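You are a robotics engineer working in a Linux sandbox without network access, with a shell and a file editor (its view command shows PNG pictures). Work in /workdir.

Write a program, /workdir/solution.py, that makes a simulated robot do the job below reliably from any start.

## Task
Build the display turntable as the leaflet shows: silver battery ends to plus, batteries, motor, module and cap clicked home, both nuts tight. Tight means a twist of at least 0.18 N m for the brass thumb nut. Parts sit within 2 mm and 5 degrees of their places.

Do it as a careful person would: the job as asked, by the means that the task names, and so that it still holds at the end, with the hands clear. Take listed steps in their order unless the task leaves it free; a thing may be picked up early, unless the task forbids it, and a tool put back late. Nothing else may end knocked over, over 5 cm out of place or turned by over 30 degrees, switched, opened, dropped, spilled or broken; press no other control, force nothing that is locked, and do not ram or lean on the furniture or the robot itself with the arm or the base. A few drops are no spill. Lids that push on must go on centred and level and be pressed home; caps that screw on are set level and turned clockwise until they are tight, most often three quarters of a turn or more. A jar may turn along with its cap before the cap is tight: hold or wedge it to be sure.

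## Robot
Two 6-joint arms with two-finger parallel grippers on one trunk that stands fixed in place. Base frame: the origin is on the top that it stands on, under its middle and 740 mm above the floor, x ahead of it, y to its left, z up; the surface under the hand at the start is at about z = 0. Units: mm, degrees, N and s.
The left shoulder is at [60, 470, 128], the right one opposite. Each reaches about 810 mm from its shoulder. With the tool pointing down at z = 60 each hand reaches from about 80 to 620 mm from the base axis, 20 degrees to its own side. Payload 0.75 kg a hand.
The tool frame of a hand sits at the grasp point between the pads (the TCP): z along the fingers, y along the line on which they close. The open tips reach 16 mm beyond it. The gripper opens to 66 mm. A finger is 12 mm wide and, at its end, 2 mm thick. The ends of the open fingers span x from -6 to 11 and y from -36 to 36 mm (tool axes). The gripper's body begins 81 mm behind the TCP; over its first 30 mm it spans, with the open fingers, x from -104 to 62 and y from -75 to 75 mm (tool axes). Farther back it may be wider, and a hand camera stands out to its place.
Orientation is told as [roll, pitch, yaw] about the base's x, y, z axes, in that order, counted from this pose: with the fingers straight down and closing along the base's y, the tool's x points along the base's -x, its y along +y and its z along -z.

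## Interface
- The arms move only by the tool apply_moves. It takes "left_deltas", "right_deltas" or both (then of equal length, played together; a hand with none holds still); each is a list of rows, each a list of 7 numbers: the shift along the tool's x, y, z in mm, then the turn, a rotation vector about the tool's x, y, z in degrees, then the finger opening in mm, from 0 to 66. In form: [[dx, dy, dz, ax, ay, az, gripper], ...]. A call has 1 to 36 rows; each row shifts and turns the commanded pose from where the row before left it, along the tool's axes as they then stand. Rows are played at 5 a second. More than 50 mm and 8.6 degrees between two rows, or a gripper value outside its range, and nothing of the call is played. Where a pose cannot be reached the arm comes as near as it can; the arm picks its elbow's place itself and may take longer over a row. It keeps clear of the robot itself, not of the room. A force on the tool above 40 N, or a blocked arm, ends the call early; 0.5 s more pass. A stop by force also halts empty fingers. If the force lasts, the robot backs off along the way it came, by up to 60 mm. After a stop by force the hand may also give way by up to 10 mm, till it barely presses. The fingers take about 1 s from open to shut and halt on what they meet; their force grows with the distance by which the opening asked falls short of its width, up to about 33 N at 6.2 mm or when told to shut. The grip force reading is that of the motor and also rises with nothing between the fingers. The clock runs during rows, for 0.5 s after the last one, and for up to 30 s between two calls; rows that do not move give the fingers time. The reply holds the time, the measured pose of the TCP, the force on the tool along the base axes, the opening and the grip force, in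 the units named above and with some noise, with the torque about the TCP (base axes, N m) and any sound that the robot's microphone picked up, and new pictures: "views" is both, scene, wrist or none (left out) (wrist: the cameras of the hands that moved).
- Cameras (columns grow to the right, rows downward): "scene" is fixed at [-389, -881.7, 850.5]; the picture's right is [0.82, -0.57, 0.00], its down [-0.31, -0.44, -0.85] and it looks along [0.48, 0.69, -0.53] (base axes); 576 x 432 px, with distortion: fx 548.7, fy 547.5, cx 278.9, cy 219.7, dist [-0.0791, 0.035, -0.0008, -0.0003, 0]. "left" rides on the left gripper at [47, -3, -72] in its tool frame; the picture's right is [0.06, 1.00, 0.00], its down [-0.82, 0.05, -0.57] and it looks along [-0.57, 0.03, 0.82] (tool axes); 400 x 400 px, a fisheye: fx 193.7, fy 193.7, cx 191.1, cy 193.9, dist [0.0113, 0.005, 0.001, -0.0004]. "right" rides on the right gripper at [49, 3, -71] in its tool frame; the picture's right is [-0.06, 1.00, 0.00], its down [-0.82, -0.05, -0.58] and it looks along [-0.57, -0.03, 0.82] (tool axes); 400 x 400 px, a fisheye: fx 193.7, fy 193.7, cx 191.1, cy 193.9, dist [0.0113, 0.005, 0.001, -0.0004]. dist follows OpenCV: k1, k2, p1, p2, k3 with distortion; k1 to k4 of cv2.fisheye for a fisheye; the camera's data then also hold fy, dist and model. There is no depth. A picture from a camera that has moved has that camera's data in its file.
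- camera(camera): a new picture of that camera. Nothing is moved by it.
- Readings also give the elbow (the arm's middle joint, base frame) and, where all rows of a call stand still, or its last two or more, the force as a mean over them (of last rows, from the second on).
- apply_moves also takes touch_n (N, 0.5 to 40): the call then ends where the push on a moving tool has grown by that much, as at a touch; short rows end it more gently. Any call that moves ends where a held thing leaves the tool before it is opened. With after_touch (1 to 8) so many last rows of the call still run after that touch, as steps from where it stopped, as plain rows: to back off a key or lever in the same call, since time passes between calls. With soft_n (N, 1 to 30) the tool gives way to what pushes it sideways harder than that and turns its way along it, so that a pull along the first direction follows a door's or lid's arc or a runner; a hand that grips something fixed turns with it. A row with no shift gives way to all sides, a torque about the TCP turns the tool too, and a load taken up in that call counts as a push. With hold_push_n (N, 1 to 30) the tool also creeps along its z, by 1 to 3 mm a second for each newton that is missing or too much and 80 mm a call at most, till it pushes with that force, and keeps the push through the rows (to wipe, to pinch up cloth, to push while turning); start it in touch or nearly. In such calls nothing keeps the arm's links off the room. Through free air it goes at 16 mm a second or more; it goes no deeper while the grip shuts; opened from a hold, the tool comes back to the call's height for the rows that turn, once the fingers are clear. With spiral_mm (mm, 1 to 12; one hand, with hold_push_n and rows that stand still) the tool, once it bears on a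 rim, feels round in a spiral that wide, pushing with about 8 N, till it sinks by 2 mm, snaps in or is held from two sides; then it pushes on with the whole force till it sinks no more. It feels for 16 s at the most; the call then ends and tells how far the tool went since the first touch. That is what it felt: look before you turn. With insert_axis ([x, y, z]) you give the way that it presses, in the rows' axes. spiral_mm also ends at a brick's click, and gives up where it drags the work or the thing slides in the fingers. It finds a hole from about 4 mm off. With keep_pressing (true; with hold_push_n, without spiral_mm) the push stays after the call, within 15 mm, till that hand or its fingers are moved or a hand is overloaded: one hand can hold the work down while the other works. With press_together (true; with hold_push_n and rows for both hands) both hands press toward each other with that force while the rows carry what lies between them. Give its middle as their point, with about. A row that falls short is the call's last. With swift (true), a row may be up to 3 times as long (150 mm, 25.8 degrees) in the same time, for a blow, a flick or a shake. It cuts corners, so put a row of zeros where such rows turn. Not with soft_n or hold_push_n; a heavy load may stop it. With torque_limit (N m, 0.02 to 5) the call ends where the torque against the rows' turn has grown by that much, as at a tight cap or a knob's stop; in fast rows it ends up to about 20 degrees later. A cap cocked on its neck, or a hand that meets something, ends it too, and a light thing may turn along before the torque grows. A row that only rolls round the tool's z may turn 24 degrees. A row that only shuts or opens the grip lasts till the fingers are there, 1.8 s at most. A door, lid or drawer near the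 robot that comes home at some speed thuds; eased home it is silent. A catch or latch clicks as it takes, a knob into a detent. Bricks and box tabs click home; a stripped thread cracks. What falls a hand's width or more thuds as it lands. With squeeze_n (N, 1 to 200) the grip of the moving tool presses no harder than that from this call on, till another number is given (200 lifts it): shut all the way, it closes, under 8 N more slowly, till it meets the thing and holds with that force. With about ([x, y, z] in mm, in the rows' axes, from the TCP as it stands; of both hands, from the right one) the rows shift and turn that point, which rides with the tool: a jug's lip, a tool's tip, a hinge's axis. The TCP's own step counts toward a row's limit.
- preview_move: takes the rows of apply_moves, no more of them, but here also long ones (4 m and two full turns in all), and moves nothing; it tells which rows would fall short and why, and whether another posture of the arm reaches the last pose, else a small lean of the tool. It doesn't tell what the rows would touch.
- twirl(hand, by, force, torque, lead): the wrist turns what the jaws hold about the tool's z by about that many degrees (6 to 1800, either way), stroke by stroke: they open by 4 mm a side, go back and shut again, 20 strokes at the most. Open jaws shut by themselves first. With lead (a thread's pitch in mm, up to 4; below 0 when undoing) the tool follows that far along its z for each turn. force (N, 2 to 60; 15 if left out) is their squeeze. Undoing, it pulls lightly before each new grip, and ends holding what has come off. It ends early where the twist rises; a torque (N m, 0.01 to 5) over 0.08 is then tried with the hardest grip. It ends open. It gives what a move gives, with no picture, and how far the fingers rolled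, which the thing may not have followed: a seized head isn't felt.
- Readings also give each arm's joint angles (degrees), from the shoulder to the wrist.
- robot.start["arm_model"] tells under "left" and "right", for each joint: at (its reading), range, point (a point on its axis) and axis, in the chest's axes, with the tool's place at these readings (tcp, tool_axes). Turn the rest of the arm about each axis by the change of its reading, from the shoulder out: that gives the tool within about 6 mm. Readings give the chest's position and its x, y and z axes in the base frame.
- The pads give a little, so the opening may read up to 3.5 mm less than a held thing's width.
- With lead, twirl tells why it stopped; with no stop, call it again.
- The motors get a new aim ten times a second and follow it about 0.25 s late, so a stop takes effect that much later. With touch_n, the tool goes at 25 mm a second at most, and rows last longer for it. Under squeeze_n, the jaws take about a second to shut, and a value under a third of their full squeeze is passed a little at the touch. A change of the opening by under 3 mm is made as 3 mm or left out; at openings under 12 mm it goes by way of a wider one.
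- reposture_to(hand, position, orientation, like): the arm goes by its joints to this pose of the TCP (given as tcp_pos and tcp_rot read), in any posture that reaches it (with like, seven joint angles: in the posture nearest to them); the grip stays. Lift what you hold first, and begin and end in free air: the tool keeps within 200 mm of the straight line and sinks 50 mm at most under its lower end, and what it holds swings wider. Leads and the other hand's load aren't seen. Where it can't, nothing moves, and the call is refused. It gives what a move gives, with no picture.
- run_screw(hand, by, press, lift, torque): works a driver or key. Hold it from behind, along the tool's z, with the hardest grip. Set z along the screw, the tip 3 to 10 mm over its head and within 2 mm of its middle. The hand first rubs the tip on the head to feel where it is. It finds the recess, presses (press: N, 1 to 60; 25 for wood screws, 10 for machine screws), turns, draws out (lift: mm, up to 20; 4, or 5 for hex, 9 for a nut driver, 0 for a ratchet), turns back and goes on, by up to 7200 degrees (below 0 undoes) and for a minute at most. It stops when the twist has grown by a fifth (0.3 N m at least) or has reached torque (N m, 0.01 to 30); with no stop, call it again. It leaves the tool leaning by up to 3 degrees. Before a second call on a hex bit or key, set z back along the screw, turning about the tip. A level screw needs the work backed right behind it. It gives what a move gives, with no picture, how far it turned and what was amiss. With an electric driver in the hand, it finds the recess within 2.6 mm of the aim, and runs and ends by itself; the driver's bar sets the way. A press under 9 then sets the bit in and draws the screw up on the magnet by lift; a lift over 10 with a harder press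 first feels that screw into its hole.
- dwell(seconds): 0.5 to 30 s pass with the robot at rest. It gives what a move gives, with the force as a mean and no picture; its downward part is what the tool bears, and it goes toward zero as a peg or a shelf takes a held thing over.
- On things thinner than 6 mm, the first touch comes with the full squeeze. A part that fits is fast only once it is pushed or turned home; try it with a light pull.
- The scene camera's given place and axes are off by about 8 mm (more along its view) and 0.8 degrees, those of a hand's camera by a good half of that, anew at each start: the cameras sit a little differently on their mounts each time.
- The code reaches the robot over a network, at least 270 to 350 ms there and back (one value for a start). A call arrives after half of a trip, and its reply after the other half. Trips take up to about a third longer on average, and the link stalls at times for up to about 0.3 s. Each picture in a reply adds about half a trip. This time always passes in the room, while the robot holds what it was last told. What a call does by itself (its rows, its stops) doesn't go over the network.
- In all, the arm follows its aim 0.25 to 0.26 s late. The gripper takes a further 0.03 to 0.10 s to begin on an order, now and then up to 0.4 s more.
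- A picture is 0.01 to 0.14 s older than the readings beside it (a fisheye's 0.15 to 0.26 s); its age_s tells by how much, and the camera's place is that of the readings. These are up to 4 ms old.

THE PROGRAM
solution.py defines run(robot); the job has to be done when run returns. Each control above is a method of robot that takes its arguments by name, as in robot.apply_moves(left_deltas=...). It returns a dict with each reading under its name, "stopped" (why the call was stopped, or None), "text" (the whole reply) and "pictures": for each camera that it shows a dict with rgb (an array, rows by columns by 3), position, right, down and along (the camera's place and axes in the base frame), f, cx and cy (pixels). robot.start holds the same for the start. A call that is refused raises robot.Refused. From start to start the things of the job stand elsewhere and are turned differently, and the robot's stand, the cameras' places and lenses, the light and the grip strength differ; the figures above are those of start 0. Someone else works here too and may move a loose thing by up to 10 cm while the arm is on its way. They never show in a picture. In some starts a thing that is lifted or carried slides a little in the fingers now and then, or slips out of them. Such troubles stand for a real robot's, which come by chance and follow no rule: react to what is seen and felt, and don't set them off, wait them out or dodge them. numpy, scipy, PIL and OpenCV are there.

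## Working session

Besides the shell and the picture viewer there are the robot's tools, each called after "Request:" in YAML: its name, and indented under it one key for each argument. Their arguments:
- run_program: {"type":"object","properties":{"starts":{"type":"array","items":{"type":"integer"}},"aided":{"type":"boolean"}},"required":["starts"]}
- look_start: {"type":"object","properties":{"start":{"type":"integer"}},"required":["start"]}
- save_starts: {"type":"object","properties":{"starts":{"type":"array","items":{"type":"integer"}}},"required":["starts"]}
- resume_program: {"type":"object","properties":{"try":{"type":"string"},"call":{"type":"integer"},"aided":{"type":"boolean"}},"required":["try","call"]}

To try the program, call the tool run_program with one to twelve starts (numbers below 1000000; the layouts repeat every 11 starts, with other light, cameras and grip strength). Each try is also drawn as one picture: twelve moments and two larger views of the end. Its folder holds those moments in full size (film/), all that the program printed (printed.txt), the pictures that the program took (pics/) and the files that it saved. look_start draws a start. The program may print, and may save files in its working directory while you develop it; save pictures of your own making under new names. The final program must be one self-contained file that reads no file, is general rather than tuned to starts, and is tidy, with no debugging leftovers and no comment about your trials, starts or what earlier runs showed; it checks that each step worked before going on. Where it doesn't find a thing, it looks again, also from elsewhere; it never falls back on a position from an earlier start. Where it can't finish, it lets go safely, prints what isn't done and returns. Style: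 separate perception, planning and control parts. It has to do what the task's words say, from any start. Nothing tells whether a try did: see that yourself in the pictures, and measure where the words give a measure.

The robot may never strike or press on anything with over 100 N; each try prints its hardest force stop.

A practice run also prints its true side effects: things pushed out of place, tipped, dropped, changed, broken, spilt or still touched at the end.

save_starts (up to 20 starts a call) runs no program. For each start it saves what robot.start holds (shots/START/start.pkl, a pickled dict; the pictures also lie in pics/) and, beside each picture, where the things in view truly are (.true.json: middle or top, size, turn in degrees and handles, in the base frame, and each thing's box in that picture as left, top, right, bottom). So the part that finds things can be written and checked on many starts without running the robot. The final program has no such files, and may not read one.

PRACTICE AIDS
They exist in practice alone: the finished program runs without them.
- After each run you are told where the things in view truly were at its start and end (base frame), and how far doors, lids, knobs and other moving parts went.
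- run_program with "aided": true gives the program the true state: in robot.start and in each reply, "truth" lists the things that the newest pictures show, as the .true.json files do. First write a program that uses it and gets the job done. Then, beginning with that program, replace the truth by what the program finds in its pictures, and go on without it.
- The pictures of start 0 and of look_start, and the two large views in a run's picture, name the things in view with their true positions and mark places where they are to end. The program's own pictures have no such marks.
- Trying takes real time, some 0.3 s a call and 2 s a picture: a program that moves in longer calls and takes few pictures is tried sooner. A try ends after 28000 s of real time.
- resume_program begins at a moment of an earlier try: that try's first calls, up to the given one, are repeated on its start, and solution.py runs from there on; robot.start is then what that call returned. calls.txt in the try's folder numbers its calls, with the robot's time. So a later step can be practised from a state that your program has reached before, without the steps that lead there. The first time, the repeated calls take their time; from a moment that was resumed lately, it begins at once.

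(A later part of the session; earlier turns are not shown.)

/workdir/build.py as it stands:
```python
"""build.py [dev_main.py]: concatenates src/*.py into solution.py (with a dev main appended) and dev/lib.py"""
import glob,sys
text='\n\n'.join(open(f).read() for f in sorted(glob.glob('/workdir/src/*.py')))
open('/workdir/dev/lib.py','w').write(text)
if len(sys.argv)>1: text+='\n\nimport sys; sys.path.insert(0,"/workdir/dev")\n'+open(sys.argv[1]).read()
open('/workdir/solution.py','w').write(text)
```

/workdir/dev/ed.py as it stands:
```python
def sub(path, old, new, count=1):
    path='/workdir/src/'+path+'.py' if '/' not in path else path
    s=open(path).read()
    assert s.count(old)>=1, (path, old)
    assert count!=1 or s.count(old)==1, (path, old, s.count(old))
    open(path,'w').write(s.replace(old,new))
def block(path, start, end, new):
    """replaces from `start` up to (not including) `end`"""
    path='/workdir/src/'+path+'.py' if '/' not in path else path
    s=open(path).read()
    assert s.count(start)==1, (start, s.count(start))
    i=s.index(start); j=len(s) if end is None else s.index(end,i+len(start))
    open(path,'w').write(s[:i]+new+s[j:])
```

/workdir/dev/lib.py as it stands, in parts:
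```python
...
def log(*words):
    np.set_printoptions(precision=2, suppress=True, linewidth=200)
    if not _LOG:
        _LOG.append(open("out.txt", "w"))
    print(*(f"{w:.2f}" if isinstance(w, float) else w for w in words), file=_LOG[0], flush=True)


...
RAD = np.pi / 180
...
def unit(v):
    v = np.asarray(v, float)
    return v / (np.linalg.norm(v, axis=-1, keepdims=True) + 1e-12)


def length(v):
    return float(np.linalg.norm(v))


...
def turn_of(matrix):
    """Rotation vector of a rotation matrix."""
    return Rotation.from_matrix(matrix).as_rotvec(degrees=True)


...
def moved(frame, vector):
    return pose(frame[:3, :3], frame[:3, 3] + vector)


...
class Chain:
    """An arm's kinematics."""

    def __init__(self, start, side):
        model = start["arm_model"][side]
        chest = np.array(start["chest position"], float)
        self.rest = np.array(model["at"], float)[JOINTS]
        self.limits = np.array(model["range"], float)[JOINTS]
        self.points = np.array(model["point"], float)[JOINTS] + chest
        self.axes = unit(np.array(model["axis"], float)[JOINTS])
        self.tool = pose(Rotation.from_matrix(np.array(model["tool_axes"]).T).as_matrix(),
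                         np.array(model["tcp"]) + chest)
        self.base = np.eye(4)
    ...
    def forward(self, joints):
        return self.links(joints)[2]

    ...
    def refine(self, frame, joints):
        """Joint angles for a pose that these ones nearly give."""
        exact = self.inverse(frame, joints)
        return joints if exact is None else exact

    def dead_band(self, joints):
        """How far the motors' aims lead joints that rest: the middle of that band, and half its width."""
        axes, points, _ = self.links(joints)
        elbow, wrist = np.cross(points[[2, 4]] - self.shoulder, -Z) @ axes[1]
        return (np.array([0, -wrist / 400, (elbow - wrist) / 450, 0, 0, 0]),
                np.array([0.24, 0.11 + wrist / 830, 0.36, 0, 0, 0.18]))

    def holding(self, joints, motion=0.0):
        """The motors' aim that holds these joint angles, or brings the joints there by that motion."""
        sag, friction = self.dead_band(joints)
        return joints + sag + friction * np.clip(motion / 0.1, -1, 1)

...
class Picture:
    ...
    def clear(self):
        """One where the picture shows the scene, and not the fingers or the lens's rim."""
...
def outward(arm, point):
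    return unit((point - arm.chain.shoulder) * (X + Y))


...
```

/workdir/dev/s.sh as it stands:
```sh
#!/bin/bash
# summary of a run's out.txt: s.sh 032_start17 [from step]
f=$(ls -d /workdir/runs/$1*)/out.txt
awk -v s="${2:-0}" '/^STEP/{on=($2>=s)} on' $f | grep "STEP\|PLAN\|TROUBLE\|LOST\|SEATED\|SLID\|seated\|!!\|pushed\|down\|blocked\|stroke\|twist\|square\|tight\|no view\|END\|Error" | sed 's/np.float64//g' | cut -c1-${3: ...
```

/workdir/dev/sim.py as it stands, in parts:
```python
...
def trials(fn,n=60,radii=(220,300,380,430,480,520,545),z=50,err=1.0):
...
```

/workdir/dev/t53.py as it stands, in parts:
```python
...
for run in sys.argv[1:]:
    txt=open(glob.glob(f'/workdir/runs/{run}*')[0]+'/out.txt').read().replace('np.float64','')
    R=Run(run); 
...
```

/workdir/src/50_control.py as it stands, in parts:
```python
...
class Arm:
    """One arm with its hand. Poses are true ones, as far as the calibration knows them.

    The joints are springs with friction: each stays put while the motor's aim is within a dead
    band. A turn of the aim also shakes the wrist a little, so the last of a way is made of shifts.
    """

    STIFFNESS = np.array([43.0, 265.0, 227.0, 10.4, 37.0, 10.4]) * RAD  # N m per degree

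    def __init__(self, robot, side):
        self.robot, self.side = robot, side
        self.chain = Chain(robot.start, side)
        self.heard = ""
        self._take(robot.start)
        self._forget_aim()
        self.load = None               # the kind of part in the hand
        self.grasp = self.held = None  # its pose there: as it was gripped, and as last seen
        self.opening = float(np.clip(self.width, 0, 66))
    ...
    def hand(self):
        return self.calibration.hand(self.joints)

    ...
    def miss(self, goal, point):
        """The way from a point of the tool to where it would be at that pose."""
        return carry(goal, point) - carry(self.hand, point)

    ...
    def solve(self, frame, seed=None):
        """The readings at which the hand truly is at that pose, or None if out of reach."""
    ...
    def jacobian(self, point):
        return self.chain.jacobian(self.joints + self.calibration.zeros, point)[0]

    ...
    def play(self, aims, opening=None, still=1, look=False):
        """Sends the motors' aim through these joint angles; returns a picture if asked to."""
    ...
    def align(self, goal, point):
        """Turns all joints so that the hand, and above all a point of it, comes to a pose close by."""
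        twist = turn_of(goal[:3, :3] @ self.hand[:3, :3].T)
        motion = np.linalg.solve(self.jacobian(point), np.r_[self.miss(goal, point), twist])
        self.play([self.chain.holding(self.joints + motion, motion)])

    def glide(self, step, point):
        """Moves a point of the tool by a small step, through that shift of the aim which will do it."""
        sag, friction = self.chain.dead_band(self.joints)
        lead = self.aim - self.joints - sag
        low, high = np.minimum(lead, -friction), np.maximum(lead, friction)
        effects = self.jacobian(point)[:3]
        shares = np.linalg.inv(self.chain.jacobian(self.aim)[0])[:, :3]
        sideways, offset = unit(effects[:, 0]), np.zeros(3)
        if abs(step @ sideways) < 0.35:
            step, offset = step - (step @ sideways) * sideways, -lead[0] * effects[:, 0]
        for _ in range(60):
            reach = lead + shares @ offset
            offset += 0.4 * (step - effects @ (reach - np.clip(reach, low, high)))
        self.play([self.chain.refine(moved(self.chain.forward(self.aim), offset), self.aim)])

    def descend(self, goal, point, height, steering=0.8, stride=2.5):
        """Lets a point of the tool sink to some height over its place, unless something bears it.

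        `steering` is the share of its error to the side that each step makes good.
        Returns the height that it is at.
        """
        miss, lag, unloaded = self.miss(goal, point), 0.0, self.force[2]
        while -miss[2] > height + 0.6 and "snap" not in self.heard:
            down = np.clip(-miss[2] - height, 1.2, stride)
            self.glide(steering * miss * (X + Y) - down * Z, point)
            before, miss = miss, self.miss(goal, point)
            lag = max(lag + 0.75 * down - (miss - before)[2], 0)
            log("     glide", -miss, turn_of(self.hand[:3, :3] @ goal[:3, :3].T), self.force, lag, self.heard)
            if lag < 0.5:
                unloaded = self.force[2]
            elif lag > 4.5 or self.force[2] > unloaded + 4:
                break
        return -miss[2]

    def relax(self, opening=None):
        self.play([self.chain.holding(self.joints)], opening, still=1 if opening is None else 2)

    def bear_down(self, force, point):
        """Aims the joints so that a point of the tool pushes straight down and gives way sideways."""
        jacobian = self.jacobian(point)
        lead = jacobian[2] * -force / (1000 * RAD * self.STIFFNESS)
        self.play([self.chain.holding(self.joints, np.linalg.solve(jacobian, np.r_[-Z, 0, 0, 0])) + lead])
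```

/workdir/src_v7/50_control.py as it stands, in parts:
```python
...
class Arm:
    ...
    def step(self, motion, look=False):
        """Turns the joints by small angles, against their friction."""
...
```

```bash
cd /workdir/dev; cat > t61.py <<'E'
from sim import *
def glideA(self, step, point):
    swing=self.jacobian(point)[:3,0]; side=unit(swing); wanted=step@side/length(swing); lead=(self.aim-self.joints)[0]
    if abs(step@side)<TH: new=0 if abs(lead)>0.12 else lead
    else: new=np.sign(wanted)*max(lead*np.sign(wanted),0.22)+wanted
    off=step+swing*(new-lead-wanted)
    self.play([self.chain.refine(moved(self.chain.forward(self.aim), off), self.aim)])
Arm.glide=glideA; TH=0.3
for g in (0.4,0.6,0.8):
  for st in (1.5,2.5):
    print('gain',g,'stride',st)
    def f(a,G,p): a.align(moved(G,16*Z),p); a.descend(G,p,8,0.8); a.descend(G,p,0,g,st)
    trials(f,30,(250,430,520,565))
print('blind 20')
def f(a,G,p): a.align(moved(G,16*Z),p); a.descend(G,p,0,0.6); h=a.descend(G,p,-25,0,1.5); a.descend(moved(G,-25*Z),p,0,0); return [h>-24]
trials(f,30,(250,380,430,480,520,565))
E
time python3 t61.py
```

```text
gain 0.4 stride 1.5
r 250 str 0.48: rad -0.06+-0.31 tan 0.38 z -0.07+-0.39 | lat90 0.70 max 0.97 tilt 0.33/0.57 yaw 0.55 calls 9.8 [] 
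r 430 str 0.75: rad -0.06+-0.32 tan 0.46 z -0.26+-0.40 | lat90 0.80 max 0.97 tilt 0.46/1.28 yaw 0.44 calls 11.0 [] 
r 520 str 0.89: rad  0.04+-0.37 tan 0.37 z  0.07+-0.56 | lat90 0.79 max 0.87 tilt 0.45/1.39 yaw 0.52 calls 11.6 [] 
r 565 str 0.96: rad -0.21+-0.51 tan 0.38 z -0.88+-1.13 | lat90 1.00 max 1.23 tilt 0.45/1.14 yaw 0.52 calls 8.8 [] 
gain 0.4 stride 2.5
r 250 str 0.48: rad -0.03+-0.27 tan 0.33 z -0.12+-0.44 | lat90 0.65 max 0.82 tilt 0.32/0.57 yaw 0.55 calls 7.9 [] 
r 430 str 0.75: rad -0.20+-0.29 tan 0.40 z -0.20+-0.47 | lat90 0.81 max 1.01 tilt 0.47/1.33 yaw 0.44 calls 8.8 [] 
r 520 str 0.89: rad -0.01+-0.30 tan 0.33 z -0.22+-0.71 | lat90 0.65 max 0.86 tilt 0.45/1.39 yaw 0.52 calls 9.5 [] 
r 565 str 0.96: rad -0.20+-0.75 tan 0.34 z -1.20+-1.62 | lat90 1.38 max 1.87 tilt 0.42/1.14 yaw 0.52 calls 7.3 [] 
gain 0.6 stride 1.5
r 250 str 0.48: rad  0.02+-0.41 tan 0.40 z -0.12+-0.43 | lat90 0.80 max 1.27 tilt 0.32/0.57 yaw 0.55 calls 9.8 [] 
r 430 str 0.75: rad -0.11+-0.44 tan 0.37 z -0.21+-0.51 | lat90 0.94 max 1.19 tilt 0.48/1.33 yaw 0.54 calls 10.9 [] 
r 520 str 0.89: rad -0.22+-0.48 tan 0.31 z -0.30+-0.81 | lat90 0.88 max 1.30 tilt 0.47/1.39 yaw 0.52 calls 11.5 [] 
r 565 str 0.96: rad -0.33+-0.51 tan 0.30 z -1.00+-1.15 | lat90 1.02 max 1.44 tilt 0.51/1.42 yaw 0.52 calls 8.3 [] 
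gain 0.6 stride 2.5
r 250 str 0.48: rad -0.10+-0.30 tan 0.29 z -0.10+-0.45 | lat90 0.61 max 0.85 tilt 0.32/0.57 yaw 0.55 calls 7.8 [] 
r 430 str 0.75: rad -0.11+-0.38 tan 0.36 z -0.29+-0.44 | lat90 0.74 max 1.08 tilt 0.47/1.28 yaw 0.44 calls 8.8 [] 
r 520 str 0.89: rad -0.08+-0.46 tan 0.30 z -0.34+-0.82 | lat90 0.77 max 1.22 tilt 0.47/1.39 yaw 0.52 calls 9.5 [] 
r 565 str 0.96: rad -0.17+-0.61 tan 0.32 z -1.44+-1.65 | lat90 1.07 max 1.36 tilt 0.46/1.22 yaw 0.52 calls 7.3 [] 
gain 0.8 stride 1.5
r 250 str 0.48: rad -0.12+-0.42 tan 0.31 z -0.02+-0.40 | lat90 0.76 max 1.16 tilt 0.33/0.57 yaw 0.55 calls 9.7 [] 
r 430 str 0.75: rad -0.01+-0.45 tan 0.27 z -0.26+-0.47 | lat90 0.74 max 0.95 tilt 0.47/1.20 yaw 0.64 calls 10.9 [] 
r 520 str 0.89: rad -0.18+-0.45 tan 0.22 z -0.53+-0.90 | lat90 0.77 max 1.01 tilt 0.48/1.39 yaw 0.52 calls 11.7 [] 
r 565 str 0.96: rad -0.37+-0.69 tan 0.26 z -1.06+-1.60 | lat90 1.38 max 1.53 tilt 0.55/1.53 yaw 0.52 calls 8.3 [] 
gain 0.8 stride 2.5
r 250 str 0.48: rad -0.04+-0.43 tan 0.28 z -0.13+-0.46 | lat90 0.72 max 1.13 tilt 0.32/0.57 yaw 0.49 calls 7.8 [] 
r 430 str 0.75: rad -0.03+-0.30 tan 0.28 z -0.22+-0.44 | lat90 0.56 max 0.74 tilt 0.48/1.33 yaw 0.44 calls 8.8 [] 
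r 520 str 0.89: rad -0.13+-0.42 tan 0.22 z -0.07+-0.65 | lat90 0.62 max 1.46 tilt 0.44/1.30 yaw 0.52 calls 9.3 [] 
r 565 str 0.96: rad -0.18+-0.77 tan 0.24 z -1.36+-1.62 | lat90 1.25 max 2.27 tilt 0.46/1.39 yaw 0.52 calls 7.2 [] 
blind 20
r 250 str 0.48: rad  0.21+-0.31 tan 1.03 z -25.09+-0.40 | lat90 1.39 max 3.46 tilt 0.32/0.57 yaw 0.55 calls 24.6 [0.] [0.]
r 380 str 0.67: rad  0.40+-0.35 tan 0.70 z -24.99+-0.35 | lat90 1.53 max 1.85 tilt 0.33/0.81 yaw 0.55 calls 24.7 [0.] [0.]
r 430 str 0.75: rad  0.39+-0.58 tan 0.72 z -24.99+-0.40 | lat90 1.67 max 2.16 tilt 0.49/1.42 yaw 0.54 calls 25.6 [0.] [0.]
r 480 str 0.83: rad  0.22+-0.61 tan 0.67 z -25.10+-0.42 | lat90 1.70 max 2.18 tilt 0.62/1.55 yaw 0.51 calls 26.3 [0.] [0.]
r 520 str 0.89: rad  0.25+-0.63 tan 0.64 z -25.08+-0.52 | lat90 1.59 max 2.31 tilt 0.65/1.66 yaw 0.51 calls 27.1 [0.] [0.]
r 565 str 0.96: rad  0.15+-0.73 tan 0.61 z -25.20+-0.64 | lat90 1.67 max 2.41 tilt 0.32/0.80 yaw 0.52 calls 24.7 [0.] [0.]
real	0m59.726s
user	0m59.058s
sys	0m0.054s
```

```bash
cd /workdir/dev; python3 - <<'E'
from ed import *
block('50_control','    def glide(self','    def descend(','''    def glide(self, step, point):
        """Moves a point of the tool by a small step, without a turn of the aim.

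        The waist's aim is taken across its dead band for that, or else to the middle of it.
        """
        swing, lead = self.jacobian(point)[:3, 0], (self.aim - self.joints)[0]
        angle = step @ swing / (swing @ swing)
        if abs(angle) * length(swing) < 0.25:
            slack = -lead - angle
        else:
            slack = np.sign(angle) * max(self.chain.WAIST_FRICTION - np.sign(angle) * lead, 0)
        self.play([self.chain.refine(moved(self.chain.forward(self.aim), step + slack * swing), self.aim)])

''')
sub('15_chain','''    """An arm's kinematics."""
''','''    """An arm's kinematics."""

    WAIST_FRICTION = 0.23  # degrees
''')
sub('15_chain','np.array([0.24, 0.11','np.array([self.WAIST_FRICTION, 0.11')
sub('50_control','steering=0.8, stride=2.5','steering=0.7, stride=2.5')
block('50_control','    def bear_down(',None,'''    def bear_down(self, force, point):
        """Aims the joints so that a point of the tool pushes straight down and gives way sideways."""
        jacobian = self.jacobian(point)
        lead = jacobian[2] * -force / (1000 * RAD * self.STIFFNESS)
        self.play([self.chain.holding(self.joints, np.linalg.solve(jacobian, np.r_[-Z, 0, 0, 0])) + lead])

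    def push(self, goal, point, limit):
        """Pushes down ever harder, till something clicks or it holds against that force."""
        force, stalled, height = 6.0, 0, -self.miss(goal, point)[2]
        while stalled < 2 and height > -4.5 and "snap" not in self.heard:
            self.bear_down(force, point)
            before, height = height, -self.miss(goal, point)[2]
            log("     push", force, -self.miss(goal, point), self.force, self.heard)
            if before - height < 1.0:
                stalled += force >= limit
                force = min(force + 5, limit)
''')
E
cd ..; python3 build.py; cd dev; cat > t60.py <<'E'
from sim import *
def f(a,G,p): a.align(moved(G,16*Z),p); a.descend(G,p,0)
trials(f,30,(250,430,520,565))
print('blind 20')
def f(a,G,p): a.align(moved(G,16*Z),p); a.descend(G,p,0); h=a.descend(G,p,-16,0,1.5); return [h>-15]
trials(f,30,(250,430,520,565))
E
python3 t60.py; ./s.sh 032_start13 3 200 | head -30; grep -n "STEP 3" -A60 ../runs/032_start13/out.txt | grep "lower\|at \[" | cut -c1-150
```

```text
r 250 str 0.48: rad  0.02+-0.28 tan 0.28 z -0.09+-0.41 | lat90 0.57 max 0.65 tilt 0.33/0.57 yaw 0.49 calls 7.7 [] 
r 430 str 0.75: rad  0.01+-0.37 tan 0.29 z  0.75+-2.47 | lat90 0.66 max 1.09 tilt 0.46/1.42 yaw 0.54 calls 7.9 [] 
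r 520 str 0.89: rad -0.34+-0.40 tan 0.23 z -0.57+-0.86 | lat90 0.88 max 1.10 tilt 0.43/1.30 yaw 0.52 calls 9.0 [] 
r 565 str 0.96: rad -0.30+-0.61 tan 0.27 z -1.14+-1.40 | lat90 1.14 max 1.69 tilt 0.44/1.14 yaw 0.52 calls 7.2 [] 
blind 20
r 250 str 0.48: rad  0.16+-0.33 tan 1.48 z -16.18+-0.41 | lat90 1.60 max 5.24 tilt 0.32/0.57 yaw 0.55 calls 18.6 [0.] [0.]
r 430 str 0.75: rad  0.12+-0.38 tan 0.88 z -16.04+-0.40 | lat90 1.40 max 1.90 tilt 0.48/1.42 yaw 0.54 calls 19.5 [0.] [0.]
r 520 str 0.89: rad  0.09+-0.67 tan 0.75 z -16.04+-0.49 | lat90 1.49 max 2.66 tilt 0.64/1.66 yaw 0.51 calls 21.0 [0.] [0.]
r 565 str 0.96: rad -0.18+-0.75 tan 0.66 z -16.08+-0.40 | lat90 1.52 max 1.89 tilt 0.38/1.14 yaw 0.52 calls 17.5 [0.] [0.]
STEP 3 motor call 242 sim 451.70 wall 265.47 cpu 35.20
PLAN motor left 0.15 0.00 False
  SLID
  down -1.98 
  !! 273 ['stopped in row 2 (left hand): the force on the tool passed its limit at 40 N (the readings are from after the stop); the commanded pose is now the measured one'] [322.84  -3.02  51.47] 24.6
  pushed [ 0.67  0.68 -2.72] [-7.1 10.2 -2.1] 
  pushed [-0.8   1.1  -5.45] [ 4.1 -5.   2.8] 
  seated [ 0.21 -1.08  0.59  0.83  1.65  0.01] 0.25 0.77601105 191
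NOT SEATED?
STEP 4 white gear call 291 sim 546.80 wall 337.87 cpu 39.72
PLAN white gear right 0.19 0.00 False
  down 5.72 
  down 5.24 
  down 15.04 
  down 5.45 
  SLID
  down 16.57 
  down 7.66 
  down 16.73 
  down 7.13 
TROUBLE the white gear does not go into its place
PLAN white gear right 0.19 0.00 False
  down 7.13 
  down 13.84 
  down 15.26 
  down 4.90 
  down 15.08 
  down 5.92 
  down 5.72 
  SLID
117-  at [-0.75  0.39 -1.64]
118-     lower 0.00 [-0.58  0.07 -1.76] [-1.   -0.47  0.25] [-0.1 -0.2 14. ] 
119-     lower 2.50 [-0.57  0.05 -1.98] [-0.88 -0.65  0.19] [-7.8 12.  12.9] 
120-     lower 3.00 [-0.44  0.11 -1.98] [-0.79 -0.69  0.16] [-3.8  5.2 15.5] 
121-     lower 3.00 [-0.44  0.11 -1.98] [-0.79 -0.69  0.16] [-3.6  4.9 15.4] 
123-     lower 0.00 [-0.39 -0.02 -2.09] [-0.84 -0.78  0.16] [ 2.  -3.3 19.1] 
124-     lower 5.00 [-0.1  -0.01 -2.42] [-0.68 -1.09  0.08] [-7.7 10.4 21. ] 
125-     lower 10.00 [ 0.36  0.18 -2.96] [-0.22 -1.68  0.09] [-13.4  17.3  25.8] 
126-     lower 15.00 [ 0.84  0.13 -3.62] [ 0.02 -2.48  0.04] [-1.3 -2.5 36.9] 
129-     lower 0.00 [-0.1  -0.67 -1.48] [ 0.49  0.27 -0.06] [ 3.4 -5.5 -0.6] 
130-     lower 6.60 [-0.8   1.1  -5.45] [ 0.72  0.28 -0.05] [ 4.1 -5.   2.8] 
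151-  at [ 1.25  0.15 17.18]
152-     lower 0.00 [ 0.24 -0.3  16.02] [-0.26 -0.26  0.01] [-1.7 -3.2  0.7] 
153-     lower 0.00 [ 0.78  0.11 15.11] [-0.17 -0.32 -0.  ] [-1.6 -2.6  1.2] 
154-     lower 0.00 [ 0.78  0.11 14.61] [-0.17 -0.32 -0.01] [-2.1 -5.1  2.1] 
155-     lower 2.50 [ 0.38 -0.13  9.82] [-0.26 -0.27  0.06] [-4.2 -6.2 -0.5] 
156-     lower 0 [ 0.41 -0.37  9.01] [-0.32 -0.36  0.05] [-1.2 -3.4  1.2] 
157-     lower 0 [ 0.39 -0.3   8.12] [-0.4  -0.3   0.06] [-1.1 -1.8  1. ] 
158-     lower 0 [ 0.39 -0.3   7.72] [-0.4  -0.3   0.15] [-1.7 -2.5  1.7] 
159-     lower 2.50 [ 0.45 -0.51  6.09] [-0.37 -0.45  0.13] [2.3 2.8 9.9] 
160-     lower 0 [ 0.45 -0.51  6.09] [-0.37 -0.45  0.13] [-1.7 -4.1  5.6] 
```

```bash
cd /workdir/dev; python3 - <<'E'
from ed import *
sub('50_control','''        swing, lead = self.jacobian(point)[:3, 0], (self.aim - self.joints)[0]
        angle = step @ swing / (swing @ swing)
        if abs(angle) * length(swing) < 0.25:
            slack = -lead - angle
        else:
            slack = np.sign(angle) * max(self.chain.WAIST_FRICTION - np.sign(angle) * lead, 0)
        self.play([self.chain.refine(moved(self.chain.forward(self.aim), step + slack * swing), self.aim)])
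''','''        swing, command = self.jacobian(point)[:3, 0], self.chain.forward(self.aim)
        lead = (command - self.chain.forward(self.joints))[:3, 3] @ unit(swing)
        aside = step @ unit(swing)
        if abs(aside) < 0.25:
            slack = -lead - aside
        else:
            slack = np.sign(aside) * max(self.chain.WAIST_FRICTION * length(swing) - np.sign(aside) * lead, 0)
        self.play([self.chain.refine(moved(command, step + slack * unit(swing)), self.aim)])
''')
E
cd ..; python3 build.py; cd dev; python3 t60.py; cat > t62.py <<'E'
from sim import *
L=[]
lib.log=lambda *a: L.append(a)
def f(a,G,p):
    L.clear(); a.align(moved(G,16*Z),p); m=-a.miss(G,p); h=a.descend(G,p,0)
    if h>1:
        print(m.round(1)); 
        for l in L: print(l[1].round(1),l[2].round(2),l[4])
trials(f,100,(380,430,480))
E
python3 t62.py
```

```text
r 250 str 0.48: rad -0.07+-0.40 tan 0.19 z -0.15+-0.42 | lat90 0.69 max 1.12 tilt 0.32/0.57 yaw 0.55 calls 7.7 [] 
r 430 str 0.75: rad -0.06+-0.46 tan 0.20 z  0.64+-2.06 | lat90 0.67 max 1.45 tilt 0.44/1.22 yaw 0.54 calls 8.0 [] 
r 520 str 0.89: rad -0.19+-0.54 tan 0.23 z -0.33+-0.96 | lat90 0.95 max 1.39 tilt 0.45/1.39 yaw 0.52 calls 8.8 [] 
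r 565 str 0.96: rad -0.35+-0.67 tan 0.19 z -1.60+-1.64 | lat90 1.37 max 1.55 tilt 0.48/1.17 yaw 0.52 calls 7.0 [] 
blind 20
r 250 str 0.48: rad  0.07+-0.36 tan 0.34 z -16.11+-0.37 | lat90 0.70 max 1.16 tilt 0.32/0.57 yaw 0.55 calls 18.6 [0.] [0.]
r 430 str 0.75: rad  0.10+-0.42 tan 0.44 z -15.98+-0.32 | lat90 0.85 max 1.48 tilt 0.48/1.42 yaw 0.54 calls 19.5 [0.] [0.]
r 520 str 0.89: rad  0.01+-0.53 tan 0.45 z -16.11+-0.46 | lat90 1.04 max 1.60 tilt 0.64/1.66 yaw 0.51 calls 21.0 [0.] [0.]
r 565 str 0.96: rad -0.04+-0.90 tan 0.40 z -16.10+-0.31 | lat90 1.56 max 2.14 tilt 0.42/1.22 yaw 0.52 calls 17.4 [0.] [0.]
r 380 str 0.67: rad -0.17+-0.38 tan 0.21 z -0.16+-0.49 | lat90 0.69 max 1.19 tilt 0.32/1.49 yaw 0.62 calls 7.9 [] 
[-0.9  0.  14.1]
[ 0.1 -0.2 14. ] [-0.34 -0.13 -0.  ] 1.7704167213447164
[ 0.2 -0.4 12.6] [-0.48 -0.3  -0.  ] 2.24348785632786
[ 0.3 -0.4 11.6] [-0.6  -0.38 -0.  ] 3.1160866543689636
[-0.3 -0.   9.2] [-0.6  -0.38 -0.  ] 2.5913091208058106
[-0.3 -0.2  8.2] [-0.72 -0.45  0.1 ] 3.4643232607680687
[-0.1 -0.3  6.6] [-0.86 -0.63  0.1 ] 3.7380080520163546
[-0.1 -0.5  5.6] [-0.98 -0.7   0.1 ] 4.6115884865230825
[-0.7  0.8 14.7]
[-0.  -0.4 14.7] [-0.29 -0.06  0.16] 1.8725920036421542
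[-0.3  0.1 12.8] [-0.39 -0.08  0.16] 1.8478554844060113
[ 0.3 -0.9 12.4] [-0.67 -0.24  0.16] 3.32127919182588
[-0.1 -0.1 10.2] [-0.67 -0.24  0.16] 2.9963476460388065
[-0.  -0.1  8.7] [-0.76 -0.26  0.16] 3.3717408668813817
[ 0.  -0.3  7.6] [-0.94 -0.4   0.16] 4.14576060423115
[-0.2  0.1  5.5] [-1.04 -0.42  0.16] 3.9211295408811964
[-0.2 -0.1  4.4] [-1.14 -0.44  0.16] 4.697189997406696
[-1.4 -0.7 14.5]
[ 0.  -0.9 14.5] [-0.15 -0.13 -0.05] 1.8670098410409963
[ 0.4 -0.  13.5] [-0.23 -0.34 -0.05] 2.7372691865394216
[-0.2  0.1 11.2] [-0.23 -0.34 -0.05] 2.3123785725592185
[-0.1 -0.  10.2] [-0.31 -0.55 -0.04] 3.182768084988851
[ 0.  -0.1  8.7] [-0.32 -0.69  0.06] 3.55576982581303
[ 0.2 -0.1  7.6] [-0.33 -0.83  0.06] 4.328973497525993
[ 0.4 -0.3  6. ] [-0.41 -1.04  0.06] 4.600205853286923
[-1.2  0.7 13.3]
[-0.6  0.3 13.4] [0.13 0.18 0.18] 1.9721405370670269
[ 0.5 -1.  13.3] [-0.27 -0.14  0.28] 3.7444198200472343
[-0.3 -0.1 10.9] [-0.18 -0.09  0.28] 3.219525019785536
[-0.2 -0.3  9.3] [-0.36 -0.18  0.38] 3.494402975186631
[-0.1 -0.3  8.3] [-0.4  -0.32  0.38] 4.367545467832464
[-0.1 -0.5  6.7] [-0.58 -0.41  0.38] 4.643314785191983
[-0.6  0.2 16.2]
[ 0.6 -0.3 15.8] [-0.06 -0.29  0.34] 1.4725555488826103
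[-0.4  0.1 13.7] [-0.04 -0.2   0.34] 1.2474984559758724
[-0.3 -0.  12.2] [-0.08 -0.39  0.34] 1.6230855041366397
[ 0.5 -0.4 12.1] [-0.23 -0.67  0.44] 3.397255332661061
[-0.1 -0.2  9.6] [-0.25 -0.77  0.44] 2.7717390161624564
[ 0.1 -0.3  8.5] [-0.27 -0.87  0.44] 3.547241010559759
[ 0.2 -0.3  7. ] [-0.4  -1.04  0.44] 3.921201632984179
[ 0.3 -0.4  5.8] [-0.42 -1.14  0.44] 4.5970104306048825
r 430 str 0.75: rad -0.08+-0.36 tan 0.21 z  0.11+-1.39 | lat90 0.58 max 1.45 tilt 0.37/1.22 yaw 0.68 calls 8.2 [] 
[-0.4 -1.5 13.5]
[-0.4  0.2 13.5] [ 0.2  -0.03 -0.52] 1.8694935338122747
[ 1.  -0.2 12.9] [ 0.36 -0.26 -0.52] 3.1399014845845983
[ 0.1  0.6 11.2] [ 0.35 -0.36 -0.52] 3.312338637973099
[-0.2 -1.3  7.9] [ 0.36 -0.26 -0.52] 1.8898701984124884
[-0.2  0.4  7.8] [ 0.43 -0.48 -0.52] 3.660404364003192
[ 1.3 -0.   7.2] [ 0.59 -0.71 -0.51] 4.931505474246748
[ 0.1  0.6 15.7]
[-0.2  0.1 15. ] [-0.19 -0.23  0.25] 1.1724763300079957
[-0.3  0.4 12.8] [-0.26 -0.31  0.25] 0.8452506354511229
[ 0.  -0.1 12.8] [-0.46 -0.4   0.24] 2.7156551159225017
[ 0.2 -0.3 10.8] [-0.59 -0.55  0.24] 2.5864554973125493
[-0.1  0.2  8.9] [-0.59 -0.55  0.24] 2.561437533563435
[ 0.3 -0.5  8. ] [-0.79 -0.64  0.24] 3.532423190699056
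[0. 0. 6.] [-0.79 -0.64  0.24] 3.4074147893193185
[ 0.  -0.1  4.4] [-1.   -0.73  0.24] 3.6789656834738054
[ 0.1 -0.3  3.2] [-1.06 -0.81  0.24] 4.352057782489041
[ 0.1 -0.4  1.5] [-1.2  -0.82  0.24] 4.5258016182364145
[-0.7  0.7 14.3]
[-0.3  0.2 14.4] [0.08 0.12 0.16] 1.9719699170665166
[ 0.2 -0.7 13.6] [-0.2  -0.04  0.16] 3.0448913926186876
[ 0.2 -0.7 12.5] [-0.29 -0.06  0.16] 3.8194431790064414
[-0.6  0.6  8.6] [-0.2  -0.04  0.16] 1.794440553207565
[-0.3  0.1  8.6] [-0.39 -0.08  0.16] 3.6698090133358647
[ 0.3 -1.   8. ] [-0.67 -0.24  0.16] 4.943139387677753
[-1.5 -0.5 14.2]
[-0.6  0.2 14.2] [-0.13  0.29 -0.05] 1.8720494734426865
[ 0.7 -0.1 13.9] [-0.22 -0.06 -0.05] 3.438697614118709
[ 0.8 -0.1 12.7] [-0.22 -0.2  -0.05] 4.111608241028939
[-0.3  0.1  9.5] [-0.22 -0.2  -0.05] 2.7863137760499583
[-0.3 -0.1  8.3] [-0.3  -0.27 -0.05] 3.458911950181161
[-0.1 -0.1  6.6] [-0.3  -0.41  0.06] 3.6317851707020594
[-0.1 -0.1  5.5] [-0.31 -0.55  0.06] 4.404582189596198
[ 0.1 -0.2  3.8] [-0.32 -0.69  0.06] 4.5774555892373385
[-1.6 -0.  14.3]
[-1.   0.1 14.2] [0.03 0.1  0.07] 1.7695448000405491
[ 0.3  0.3 14. ] [ 0.04 -0.22  0.07] 3.4366880830468887
[ 1.4  0.5 13.6] [ 0.08 -0.44  0.07] 4.906912916443652
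[-0.8  0.6 12.9]
[-0.3 -0.  12.9] [-0.13  0.04  0.08] 1.874856647856042
[-0.1 -0.3 11.4] [-0.27 -0.14  0.08] 2.2475458572881664
[-0.  -0.3 10.3] [-0.36 -0.18  0.08] 3.022803145921472
[-0.  -0.3  8.7] [-0.45 -0.23  0.08] 3.297949262893354
[ 0.  -0.4  7.5] [-0.49 -0.36  0.08] 3.970892986572302
[ 0.1 -0.5  5.9] [-0.67 -0.45  0.08] 4.246871092868666
[-0.4 -0.   3.7] [-0.67 -0.45  0.08] 3.9218354931363137
[-0.4 -0.2  2. ] [-0.76 -0.5   0.08] 4.097166277698236
[ 0.1 -0.7  1.8] [-0.89 -0.68  0.08] 5.396441947768793
[-0.1  0.6 15.3]
[-0.  -0.1 14.9] [ 0.15 -0.26  0.05] 1.472458508757498
[ 0.1 -0.2 13.4] [ 0.02 -0.45  0.05] 1.8453434159550568
[-0.4  0.3 11.3] [ 0.02 -0.45  0.05] 1.6203527592398572
[-0.2  0.2  9.7] [-0.15 -0.54  0.05] 1.8958585369249192
[ 0.5 -0.4  9.6] [-0.28 -0.73  0.05] 3.6689569540132965
[-0.   0.1  6.9] [-0.28 -0.73  0.05] 2.8439906017661656
[0.1 0.1 5.8] [-0.32 -0.87  0.05] 3.617414996800619
[0.2 0.1 4.2] [-0.49 -0.96  0.05] 3.8932531842744
[0.4 0.  3.1] [-0.53 -1.1   0.05] 4.666877797564325
[ 0.1  1.1 15.4]
[-0.   0.2 14.9] [-0.15 -0.16  0.33] 1.3701361870249116
[ 1.  -0.4 14.7] [-0.33 -0.42  0.33] 3.0378679232817234
[-0.3  0.6 11.3] [-0.3  -0.33  0.33] 1.515410069794001
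[ 0.7 -0.1 11.3] [-0.46 -0.49  0.33] 3.3858327081466797
[ 0.2 -0.   9.3] [-0.48 -0.59  0.33] 3.258572146024761
[-0.1  0.4  6.9] [-0.48 -0.59  0.33] 2.7337906875704974
[ 0.6 -0.2  6.7] [-0.66 -0.85  0.43] 4.402906932950678
[0.1 0.2 4.1] [-0.66 -0.85  0.43] 3.6780921117009413
[0.3 0.3 3. ] [-0.79 -0.92  0.43] 4.451169444609889
[ 0.7 -0.4  2. ] [-0.94 -1.08  0.42] 5.322830711835813
[-1.4  0.6 15.5]
[-0.4  0.5 15.5] [ 0.11  0.3  -0.02] 1.8719286412767673
[-0.3 -0.5 13.4] [ 0.13  0.15 -0.22] 1.6448051143055409
[ 0.3 -0.2 13.2] [ 0.14  0.01 -0.22] 3.316439454847064
[ 0.4 -0.2 11.4] [ 0.23 -0.19 -0.22] 3.389355134929332
[-0.6 -0.4  8.7] [ 0.22 -0.05 -0.22] 2.5665889979049865
[ 0.6 -0.1  8.5] [ 0.32 -0.39 -0.22] 4.237061016954797
[-0.5 -0.4  5.8] [ 0.25 -0.33 -0.22] 3.4117162547477164
[0.7 0.  5.5] [ 0.35 -0.68 -0.22] 4.983204591751758
[-1.  -0.1 15.6]
[-0.6 -0.  15.6] [ 0.11 -0.08  0.06] 1.8748662597670034
[ 1.1  0.4 15.4] [ 0.17 -0.48  0.06] 3.5504080507294162
[-0.1  0.2 12.7] [ 0.16 -0.38  0.06] 2.725447456083259
[ 0.   0.2 11. ] [ 0.19 -0.58  0.06] 2.9008764289564795
[0.2 0.3 9.8] [ 0.2  -0.68  0.06] 3.5762786534145263
[0.2 0.3 8.1] [ 0.22 -0.78  0.06] 3.751848329759447
[0.2 0.5 6.9] [ 0.33 -0.86  0.06] 4.424983772140017
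[-0.1  0.2  4.4] [ 0.35 -0.96  0.16] 3.8005834169650115
[0.5 0.4 3.6] [ 0.36 -1.06  0.16] 4.876789593527022
[-1.   1.3 14.7]
[-0.3  0.3 14.7] [ 0.03  0.2  -0.1 ] 1.8661041225814472
[ 0.  -0.3 14.7] [-0.08  0.12 -0.1 ] 3.7385878769488983
[ 0.4 -0.7 13.1] [-0.21 -0.06 -0.1 ] 4.011126736127316
[-0.2 -0.  10.7] [-0.21 -0.06 -0.1 ] 3.4861871779142533
[-0.2 -0.1  9. ] [-0.33 -0.15 -0.1 ] 3.6591567427266583
[-0.1 -0.1  7.8] [-0.43 -0.13 -0.1 ] 4.3313435743815205
[-0.  -0.3  6.1] [-0.56 -0.31 -0.1 ] 4.504666941649489
[-0.2  0.  17. ]
[-0.  -0.1 15.5] [-0.14  0.28  0.2 ] 0.372256545584321
[ 0.5 -0.3 15. ] [-0.21  0.07  0.2 ] 1.7445678554081212
[-1.   0.2 11.2] [-0.13  0.18  0.1 ] 0
[-0.4 -0.  11.2] [-0.21  0.07  0.1 ] 1.8725800100391652
[ 0.6 -0.6 10.5] [-0.37 -0.25  0.1 ] 3.0425576148808275
[ 0.7 -0.6  9.3] [-0.36 -0.35  0.1 ] 3.7177685973140484
[-0.3 -0.3  6.1] [-0.36 -0.35  0.1 ] 2.392695262916945
[-0.2 -0.4  5. ] [-0.44 -0.46  0.1 ] 3.1656324836342122
[ 0.1 -0.4  3.5] [-0.53 -0.58  0.  ] 3.5386732481301593
[ 0.1 -0.4  2.1] [-0.51 -0.67  0.  ] 4.014066615135313
[ 0.4 -0.5  1.2] [-0.6  -0.79  0.  ] 4.677364439951891
[ 0.4 -0.4 17.9]
[-0.2 -0.1 15.3] [-0.16 -0.25  0.02] 0
[ 0.5 -0.3 15.3] [-0.27 -0.42  0.02] 1.8754003831416668
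[-0.  -0.2 12.6] [-0.32 -0.51  0.02] 1.0508025702775896
[ 0.  -0.1 11.6] [-0.29 -0.64  0.02] 1.9235878333957572
[ 0.2 -0.2  9.9] [-0.35 -0.73  0.02] 2.0991360679346016
[ 0.3 -0.2  8.9] [-0.4  -0.81  0.02] 2.9746844146087668
[ 0.4 -0.2  7.3] [-0.42 -1.04  0.02] 3.2484676686325713
[ 0.5 -0.3  6.2] [-0.48 -1.12  0.02] 4.024226513765015
[-0.5 -0.   3.1] [-0.48 -1.12  0.02] 2.7992192599940466
[-0.4 -0.   2. ] [-0.53 -1.2   0.02] 3.5750670920247103
[ 0.3 -0.2  1.8] [-0.55 -1.43  0.01] 4.875334942948175
[-0.4 -1.1 16. ]
[-0.2  0.1 16. ] [-0.4  -0.11 -0.14] 1.8748027971005001
[ 0.3  0.4 14.8] [-0.25 -0.37 -0.04] 2.549911500672323
[-0.2  0.  12.7] [-0.25 -0.37 -0.04] 2.3254631079826
[-0.2  0.1 10.9] [-0.11 -0.41 -0.04] 2.3973748561699324
[ 0.5  0.6 10.7] [-0.01 -0.58 -0.04] 4.072835312844234
[-0.8 -0.4  6.8] [-0.06 -0.5  -0.04] 2.0475244606807053
[-0.4 -0.1  6.6] [-0.01 -0.58 -0.04] 3.7228235458631005
[0.7 0.8 5.9] [ 0.19 -0.93 -0.04] 4.899557764099747
[-1.   1.  14.9]
[-0.3  0.4 14.3] [ 0.31 -0.08  0.18] 1.2686513838809361
[-0.3  0.4 13.2] [ 0.31 -0.18  0.18] 2.041219975968154
[ 0.4 -0.3 12.6] [ 0.03 -0.4   0.18] 3.3112996368366368
[-0.1  0.2 10.3] [ 0.12 -0.29  0.18] 2.8887232353999366
[-0.1  0.2  8.6] [ 0.03 -0.4   0.18] 3.0609591144329897
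[-0.   0.1  7.5] [-0.06 -0.51  0.18] 3.8336614717927517
[0.1 0.1 5.7] [-0.16 -0.61  0.18] 3.9067153893133764
[0.2 0.1 4.5] [-0.25 -0.72  0.08] 4.579638043128533
[-0.7  0.2 14.4]
[-0.1  0.1 14. ] [ 0.1   0.01 -0.08] 1.4719537657152557
[-0.1  0.2 12.4] [ 0.01 -0.1  -0.08] 1.7442998942682664
[ 0.6 -0.  12.3] [ 0.03 -0.3  -0.08] 3.5196936659119444
[0.  0.1 9.6] [-0.05 -0.41 -0.07] 2.692231401704319
[0.2 0.1 8.5] [-0.04 -0.51 -0.07] 3.4675986311010902
[0.2 0.1 6.8] [-0.13 -0.62 -0.17] 3.6406701290519052
[0.4 0.1 5.7] [-0.12 -0.72 -0.17] 4.416116513390428
[0.2 0.2 3.6] [-0.11 -0.82 -0.17] 4.191313058441665
[0.3 0.2 2.5] [-0.2  -0.93 -0.17] 4.9643375503312654
[-1.6 -0.2 15.1]
[-0.3 -0.3 15.1] [0.09 0.05 0.48] 1.8747643868937587
[ 0.7  0.  15. ] [ 0.24 -0.21  0.48] 3.650279073494474
[ 0.1 -0.2 12.1] [ 0.24 -0.21  0.48] 2.624916467201814
[ 0.1 -0.2 11. ] [ 0.29 -0.29  0.48] 3.4001695293757876
[ 0.3 -0.2  9.2] [ 0.31 -0.51  0.48] 3.473484409848254
[ 0.3 -0.1  8. ] [ 0.36 -0.6   0.48] 4.14877152331708
[ 0.5 -0.1  6.3] [ 0.41 -0.69  0.48] 4.324407199638067
[ 0.5 -0.1  5. ] [ 0.46 -0.77  0.48] 4.899869465280702
r 480 str 0.83: rad -0.04+-0.52 tan 0.22 z  0.62+-2.22 | lat90 0.97 max 1.45 tilt 0.57/1.53 yaw 0.66 calls 8.7 [] 
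```

```bash
cd /workdir; cat runs/03[02]*/out.txt | grep "miss \[" | sed 's/.*\] \[//; s/\]//' | awk '{print int($3+10.5)-10}' | sort -n | uniq -c | tr '\n' ';'; echo; grep -n "STEP 3" -A28 runs/032_start13/out.txt | cut -c1-210 | sed 's/np.float64//g'
```

```text
      1 -2;      8 1;     43 2;     30 3;
100:STEP 3 motor call 242 sim 451.70 wall 265.47 cpu 35.20
101-  inspect left [('motor', [281.0, 226.6, 8.5], 0, (0.59)), ('ball', [297.0, 313.0, 11.3], 0, (0.59)), ('ball', [241.4, 134.5, 10.6], 0, (0.48))]
102-PLAN motor left 0.15 0.00 False
103-  track [-0.25 -0.4  -0.   -0.26  0.3  -0.  ] 0.55 0.55 126
104-  track [-0.09  0.36  0.09  0.67  0.35 -0.  ] 0.44 0.44 118
105-  miss [0.53 0.16 0.45] [ 0.15 -0.78  2.92]
106-  closed 24.60 22.90 [-0.66 -0.25  4.16]
107-  inhand [-0.11 -0.21 -0.14 -0.25  1.13  0.02] 0.45 [ 0.06 -0.24 -0.4  -0.79  1.85  0.33] 0.45 92
108-    pic 253 held [ 2.49 -0.13 28.29] tilt 1.98 w 24.60 [([286.0, 229.0, 22.0], 0)] 
109-  inhand [ 0.08  0.02 -0.09 -0.12  0.41  0.02] 0.49 [ 0.37 -0.02 -0.57 -0.52  0.42  0.16] 0.50 93
110-    pic 254 held [ 2.68 -0.07 28.2 ] tilt 2.27 w 24.60 [([286.0, 229.0, 53.0], 0)] 
111-  inhand [ 0.08  0.18  0.03 -0.05  0.59  0.01] 0.44 [ -4.7    0.21   8.1   -0.22 -20.     0.44] 0.49 91
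112-    pic 255 held [ 2.74  0.06 28.3 ] tilt 0.56 w 24.60 [([330.0, 1.0, 70.0], 3)] ERR left motor| 0.08 -0.88 -0.31 -0.50 -0.72
113-  chassis [ 0.03 -0.32  0.26 -0.04 -0.   -0.08] 0.57 428
114-  inhand [ 0.07  0.13  0.    0.06  0.54 -0.  ] 0.42 [ -4.39   0.15   7.09  -0.15 -19.78   0.38] 0.52 91
115-  SLID
116-    pic 259 held [-7.48  0.04 34.75] tilt 20.59 w 24.60 [([328.0, 0.0, 52.0], 3)] ERR left motor| 5.59 -3.81 -7.40 -6.75 -0.53
117-  at [-0.75  0.39 -1.64]
118-     lower 0.00 [-0.58  0.07 -1.76] [-1.   -0.47  0.25] [-0.1 -0.2 14. ] 
119-     lower 2.50 [-0.57  0.05 -1.98] [-0.88 -0.65  0.19] [-7.8 12.  12.9] 
120-     lower 3.00 [-0.44  0.11 -1.98] [-0.79 -0.69  0.16] [-3.8  5.2 15.5] 
121-     lower 3.00 [-0.44  0.11 -1.98] [-0.79 -0.69  0.16] [-3.6  4.9 15.4] 
122-  down -1.98 
123-     lower 0.00 [-0.39 -0.02 -2.09] [-0.84 -0.78  0.16] [ 2.  -3.3 19.1] 
124-     lower 5.00 [-0.1  -0.01 -2.42] [-0.68 -1.09  0.08] [-7.7 10.4 21. ] 
125-     lower 10.00 [ 0.36  0.18 -2.96] [-0.22 -1.68  0.09] [-13.4  17.3  25.8] 
126-     lower 15.00 [ 0.84  0.13 -3.62] [ 0.02 -2.48  0.04] [-1.3 -2.5 36.9] 
127-  !! 273 ['stopped in row 2 (left hand): the force on the tool passed its limit at 40 N (the readings are from after the stop); the commanded pose is now the measured one'] [322.84  -3.02  51.47] 24.60
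128-  pushed [ 0.67  0.68 -2.72] [-7.1 10.2 -2.1] 
```

```bash
cd /workdir/dev; python3 - <<'E'
from ed import *
block('50_control','    def descend(','    def relax(','''    def descend(self, goal, point, height, steering=0.7, stride=2.5):
        """Lets a point of the tool sink to some height over its place, unless something bears it.

        `steering` is the share of its error to the side that each step makes good.
        Returns the height that it is at.
        """
        miss, lag = self.miss(goal, point), 0.0
        while -miss[2] > height + 0.6 and "snap" not in self.heard:
            down = np.clip(-miss[2] - height, 1.2, stride)
            self.glide(steering * miss * (X + Y) - down * Z, point)
            before, miss = miss, self.miss(goal, point)
            shortfall = 0.4 * down - (miss - before)[2]
            lag = max(lag + shortfall, 0)
            log("     glide", -miss, turn_of(self.hand[:3, :3] @ goal[:3, :3].T), self.force, lag, self.heard)
            if lag > 2.9 or (shortfall > 0 and self.force[2] > self.BORNE):
                break
        return -miss[2]

    def approach(self, goal, point, start, end):
        """Lines the hand up at one height over a pose, and comes down to another."""
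        self.heard = ""
        self.align(moved(goal, start * Z), point)
        return self.descend(goal, point, end)

''')
sub('50_control','''* RAD  # N m per degree
''','''* RAD  # N m per degree
    BORNE = 5.5  # N: an upward force that is more than the joints' friction
''')
sub('50_control','''        self.play([self.chain.holding(self.joints + motion, motion)])
''','''        sinking = np.linalg.solve(self.jacobian(point), np.r_[-10 * Z, 0, 0, 0]) * (0, 1, 1, 0, 0, 0)
        self.play([self.chain.holding(self.joints + motion, way) for way in (motion, motion, sinking)])
''')
sub('50_control','''comes to a pose close by."""''','''comes to a pose close by.

        They are left ready to go on downward.
        """''')
E
cd ..; python3 build.py; cd dev; sed -i "s/def f(a,G,p): a.align(moved(G,16\*Z),p); a.descend(G,p,0)$/def f(a,G,p): return [a.approach(G,p,16,0)>1]/" t60.py; sed -i 's/trials(f,30,(250,430,520,565))/trials(f,60,(250,430,480,520,565))/' t60.py;  python3 t60.py
```

```text
r 250 str 0.48: rad -0.03+-0.34 tan 0.20 z -0.09+-0.46 | lat90 0.66 max 0.89 tilt 0.32/0.71 yaw 0.42 calls 7.8 [0.] [0.]
r 430 str 0.75: rad -0.01+-0.37 tan 0.23 z -0.18+-0.52 | lat90 0.63 max 1.17 tilt 0.26/0.78 yaw 0.37 calls 7.6 [0.] [0.]
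r 480 str 0.83: rad -0.03+-0.45 tan 0.23 z -0.17+-0.52 | lat90 0.73 max 1.28 tilt 0.33/1.43 yaw 0.30 calls 7.4 [0.] [0.]
r 520 str 0.89: rad -0.17+-0.55 tan 0.23 z -0.43+-1.07 | lat90 1.01 max 1.39 tilt 0.38/1.14 yaw 0.38 calls 7.4 [0.] [0.]
r 565 str 0.96: rad -0.05+-0.81 tan 0.24 z  3.57+-7.98 | lat90 1.32 max 1.76 tilt 0.45/0.95 yaw 0.34 calls 8.0 [0.3] [1.]
blind 20
r 250 str 0.48: rad  0.07+-0.38 tan 0.31 z -16.16+-0.43 | lat90 0.72 max 0.88 tilt 0.31/0.61 yaw 0.42 calls 18.7 [0.] [0.]
r 430 str 0.75: rad  0.09+-0.36 tan 0.39 z -16.04+-0.41 | lat90 0.77 max 1.02 tilt 0.26/0.70 yaw 0.37 calls 18.5 [0.] [0.]
r 480 str 0.83: rad  0.12+-0.63 tan 0.42 z -16.17+-0.46 | lat90 1.02 max 3.40 tilt 0.27/0.81 yaw 0.34 calls 18.5 [0.] [0.]
r 520 str 0.89: rad  0.13+-0.58 tan 0.45 z -16.13+-0.46 | lat90 0.92 max 2.94 tilt 0.30/0.71 yaw 0.47 calls 18.6 [0.] [0.]
r 565 str 0.96: rad -0.14+-0.83 tan 0.55 z -15.86+-0.31 | lat90 1.42 max 1.73 tilt 0.69/1.42 yaw 0.34 calls 22.5 [0.] [0.]
```

```bash
cd /workdir/dev; cat > t62.py <<'E'
from sim import *
L=[];N=[0]
def lg(*a): L.append((a,(A[0].aim-A[0].joints-A[0].chain.dead_band(A[0].joints)[0])[:3]))
lib.log=lg; A=[0]
def f(a,G,p):
    A[0]=a; L.clear(); m0=-a.miss(G,p); h=a.approach(G,p,16,0)
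    if h>1 and N[0]<3:
        N[0]+=1; print(m0.round(1), np.linalg.solve(a.jacobian(p), np.r_[-Z, 0, 0, 0]).round(2),np.linalg.solve(a.jacobian(p), np.r_[outward(a,G[:3,3]), 0, 0, 0]).round(2),a.chain.dead_band(a.joints)[1].round(2))
        for l,d in L: print(round(l[1]@outward(a,G[:3,3]),1),l[1][2].round(1),d.round(2),round(l[4],1))
trials(f,20,(565,))
E
python3 t62.py
```

```text
[-0.8 -1.9 35.3] [-0.   -0.01  0.21  0.   -0.2   0.  ] [-0.    0.4  -0.74 -0.    0.35 -0.  ] [0.23 0.79 0.36 0.   0.   0.18]
-1.4 15.9 [ 0.15 -0.34 -0.03] 1.2
-0.4 16.0 [-0.07  0.07 -0.32] 2.3
1.2 15.8 [-0.05  0.17 -0.06] 3.1
[-0.6 -1.7 29.5] [ 0.    0.01  0.18  0.   -0.19 -0.  ] [ 0.    0.36 -0.69 -0.    0.32  0.  ] [0.23 0.79 0.36 0.   0.   0.18]
-0.9 13.3 [-0.12 -0.73  0.21] 0
-0.3 12.8 [ 0.32 -0.54  0.23] 0.5
0.4 11.7 [ 0.09 -0.45  0.33] 0.4
0.3 9.5 [ 0.09 -0.53  0.54] 0
-1.1 3.2 [ 0.05 -0.66  0.06] 0
-1.1 3.4 [ 0.05 -0.39  0.08] 1.2
0.0 3.4 [ 0.07 -0.22  0.22] 2.2
1.5 3.4 [ 0.08 -0.15  0.56] 3.2
[-1.4 -2.4 34.9] [ 0.  -0.   0.2  0.  -0.2 -0. ] [ 0.    0.38 -0.71 -0.    0.33  0.  ] [0.23 0.79 0.36 0.   0.   0.18]
-1.4 14.3 [-0.19 -0.14 -0.71] 1.2
-0.2 14.3 [ 0.03  0.19 -0.85] 2.2
1.3 14.2 [ 0.03  0.21 -0.44] 3.1
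r 565 str 0.96: rad  0.11+-0.88 tan 0.28 z  3.76+-7.39 | lat90 1.35 max 1.50 tilt 0.49/0.81 yaw 0.28 calls 7.6 [] 
```

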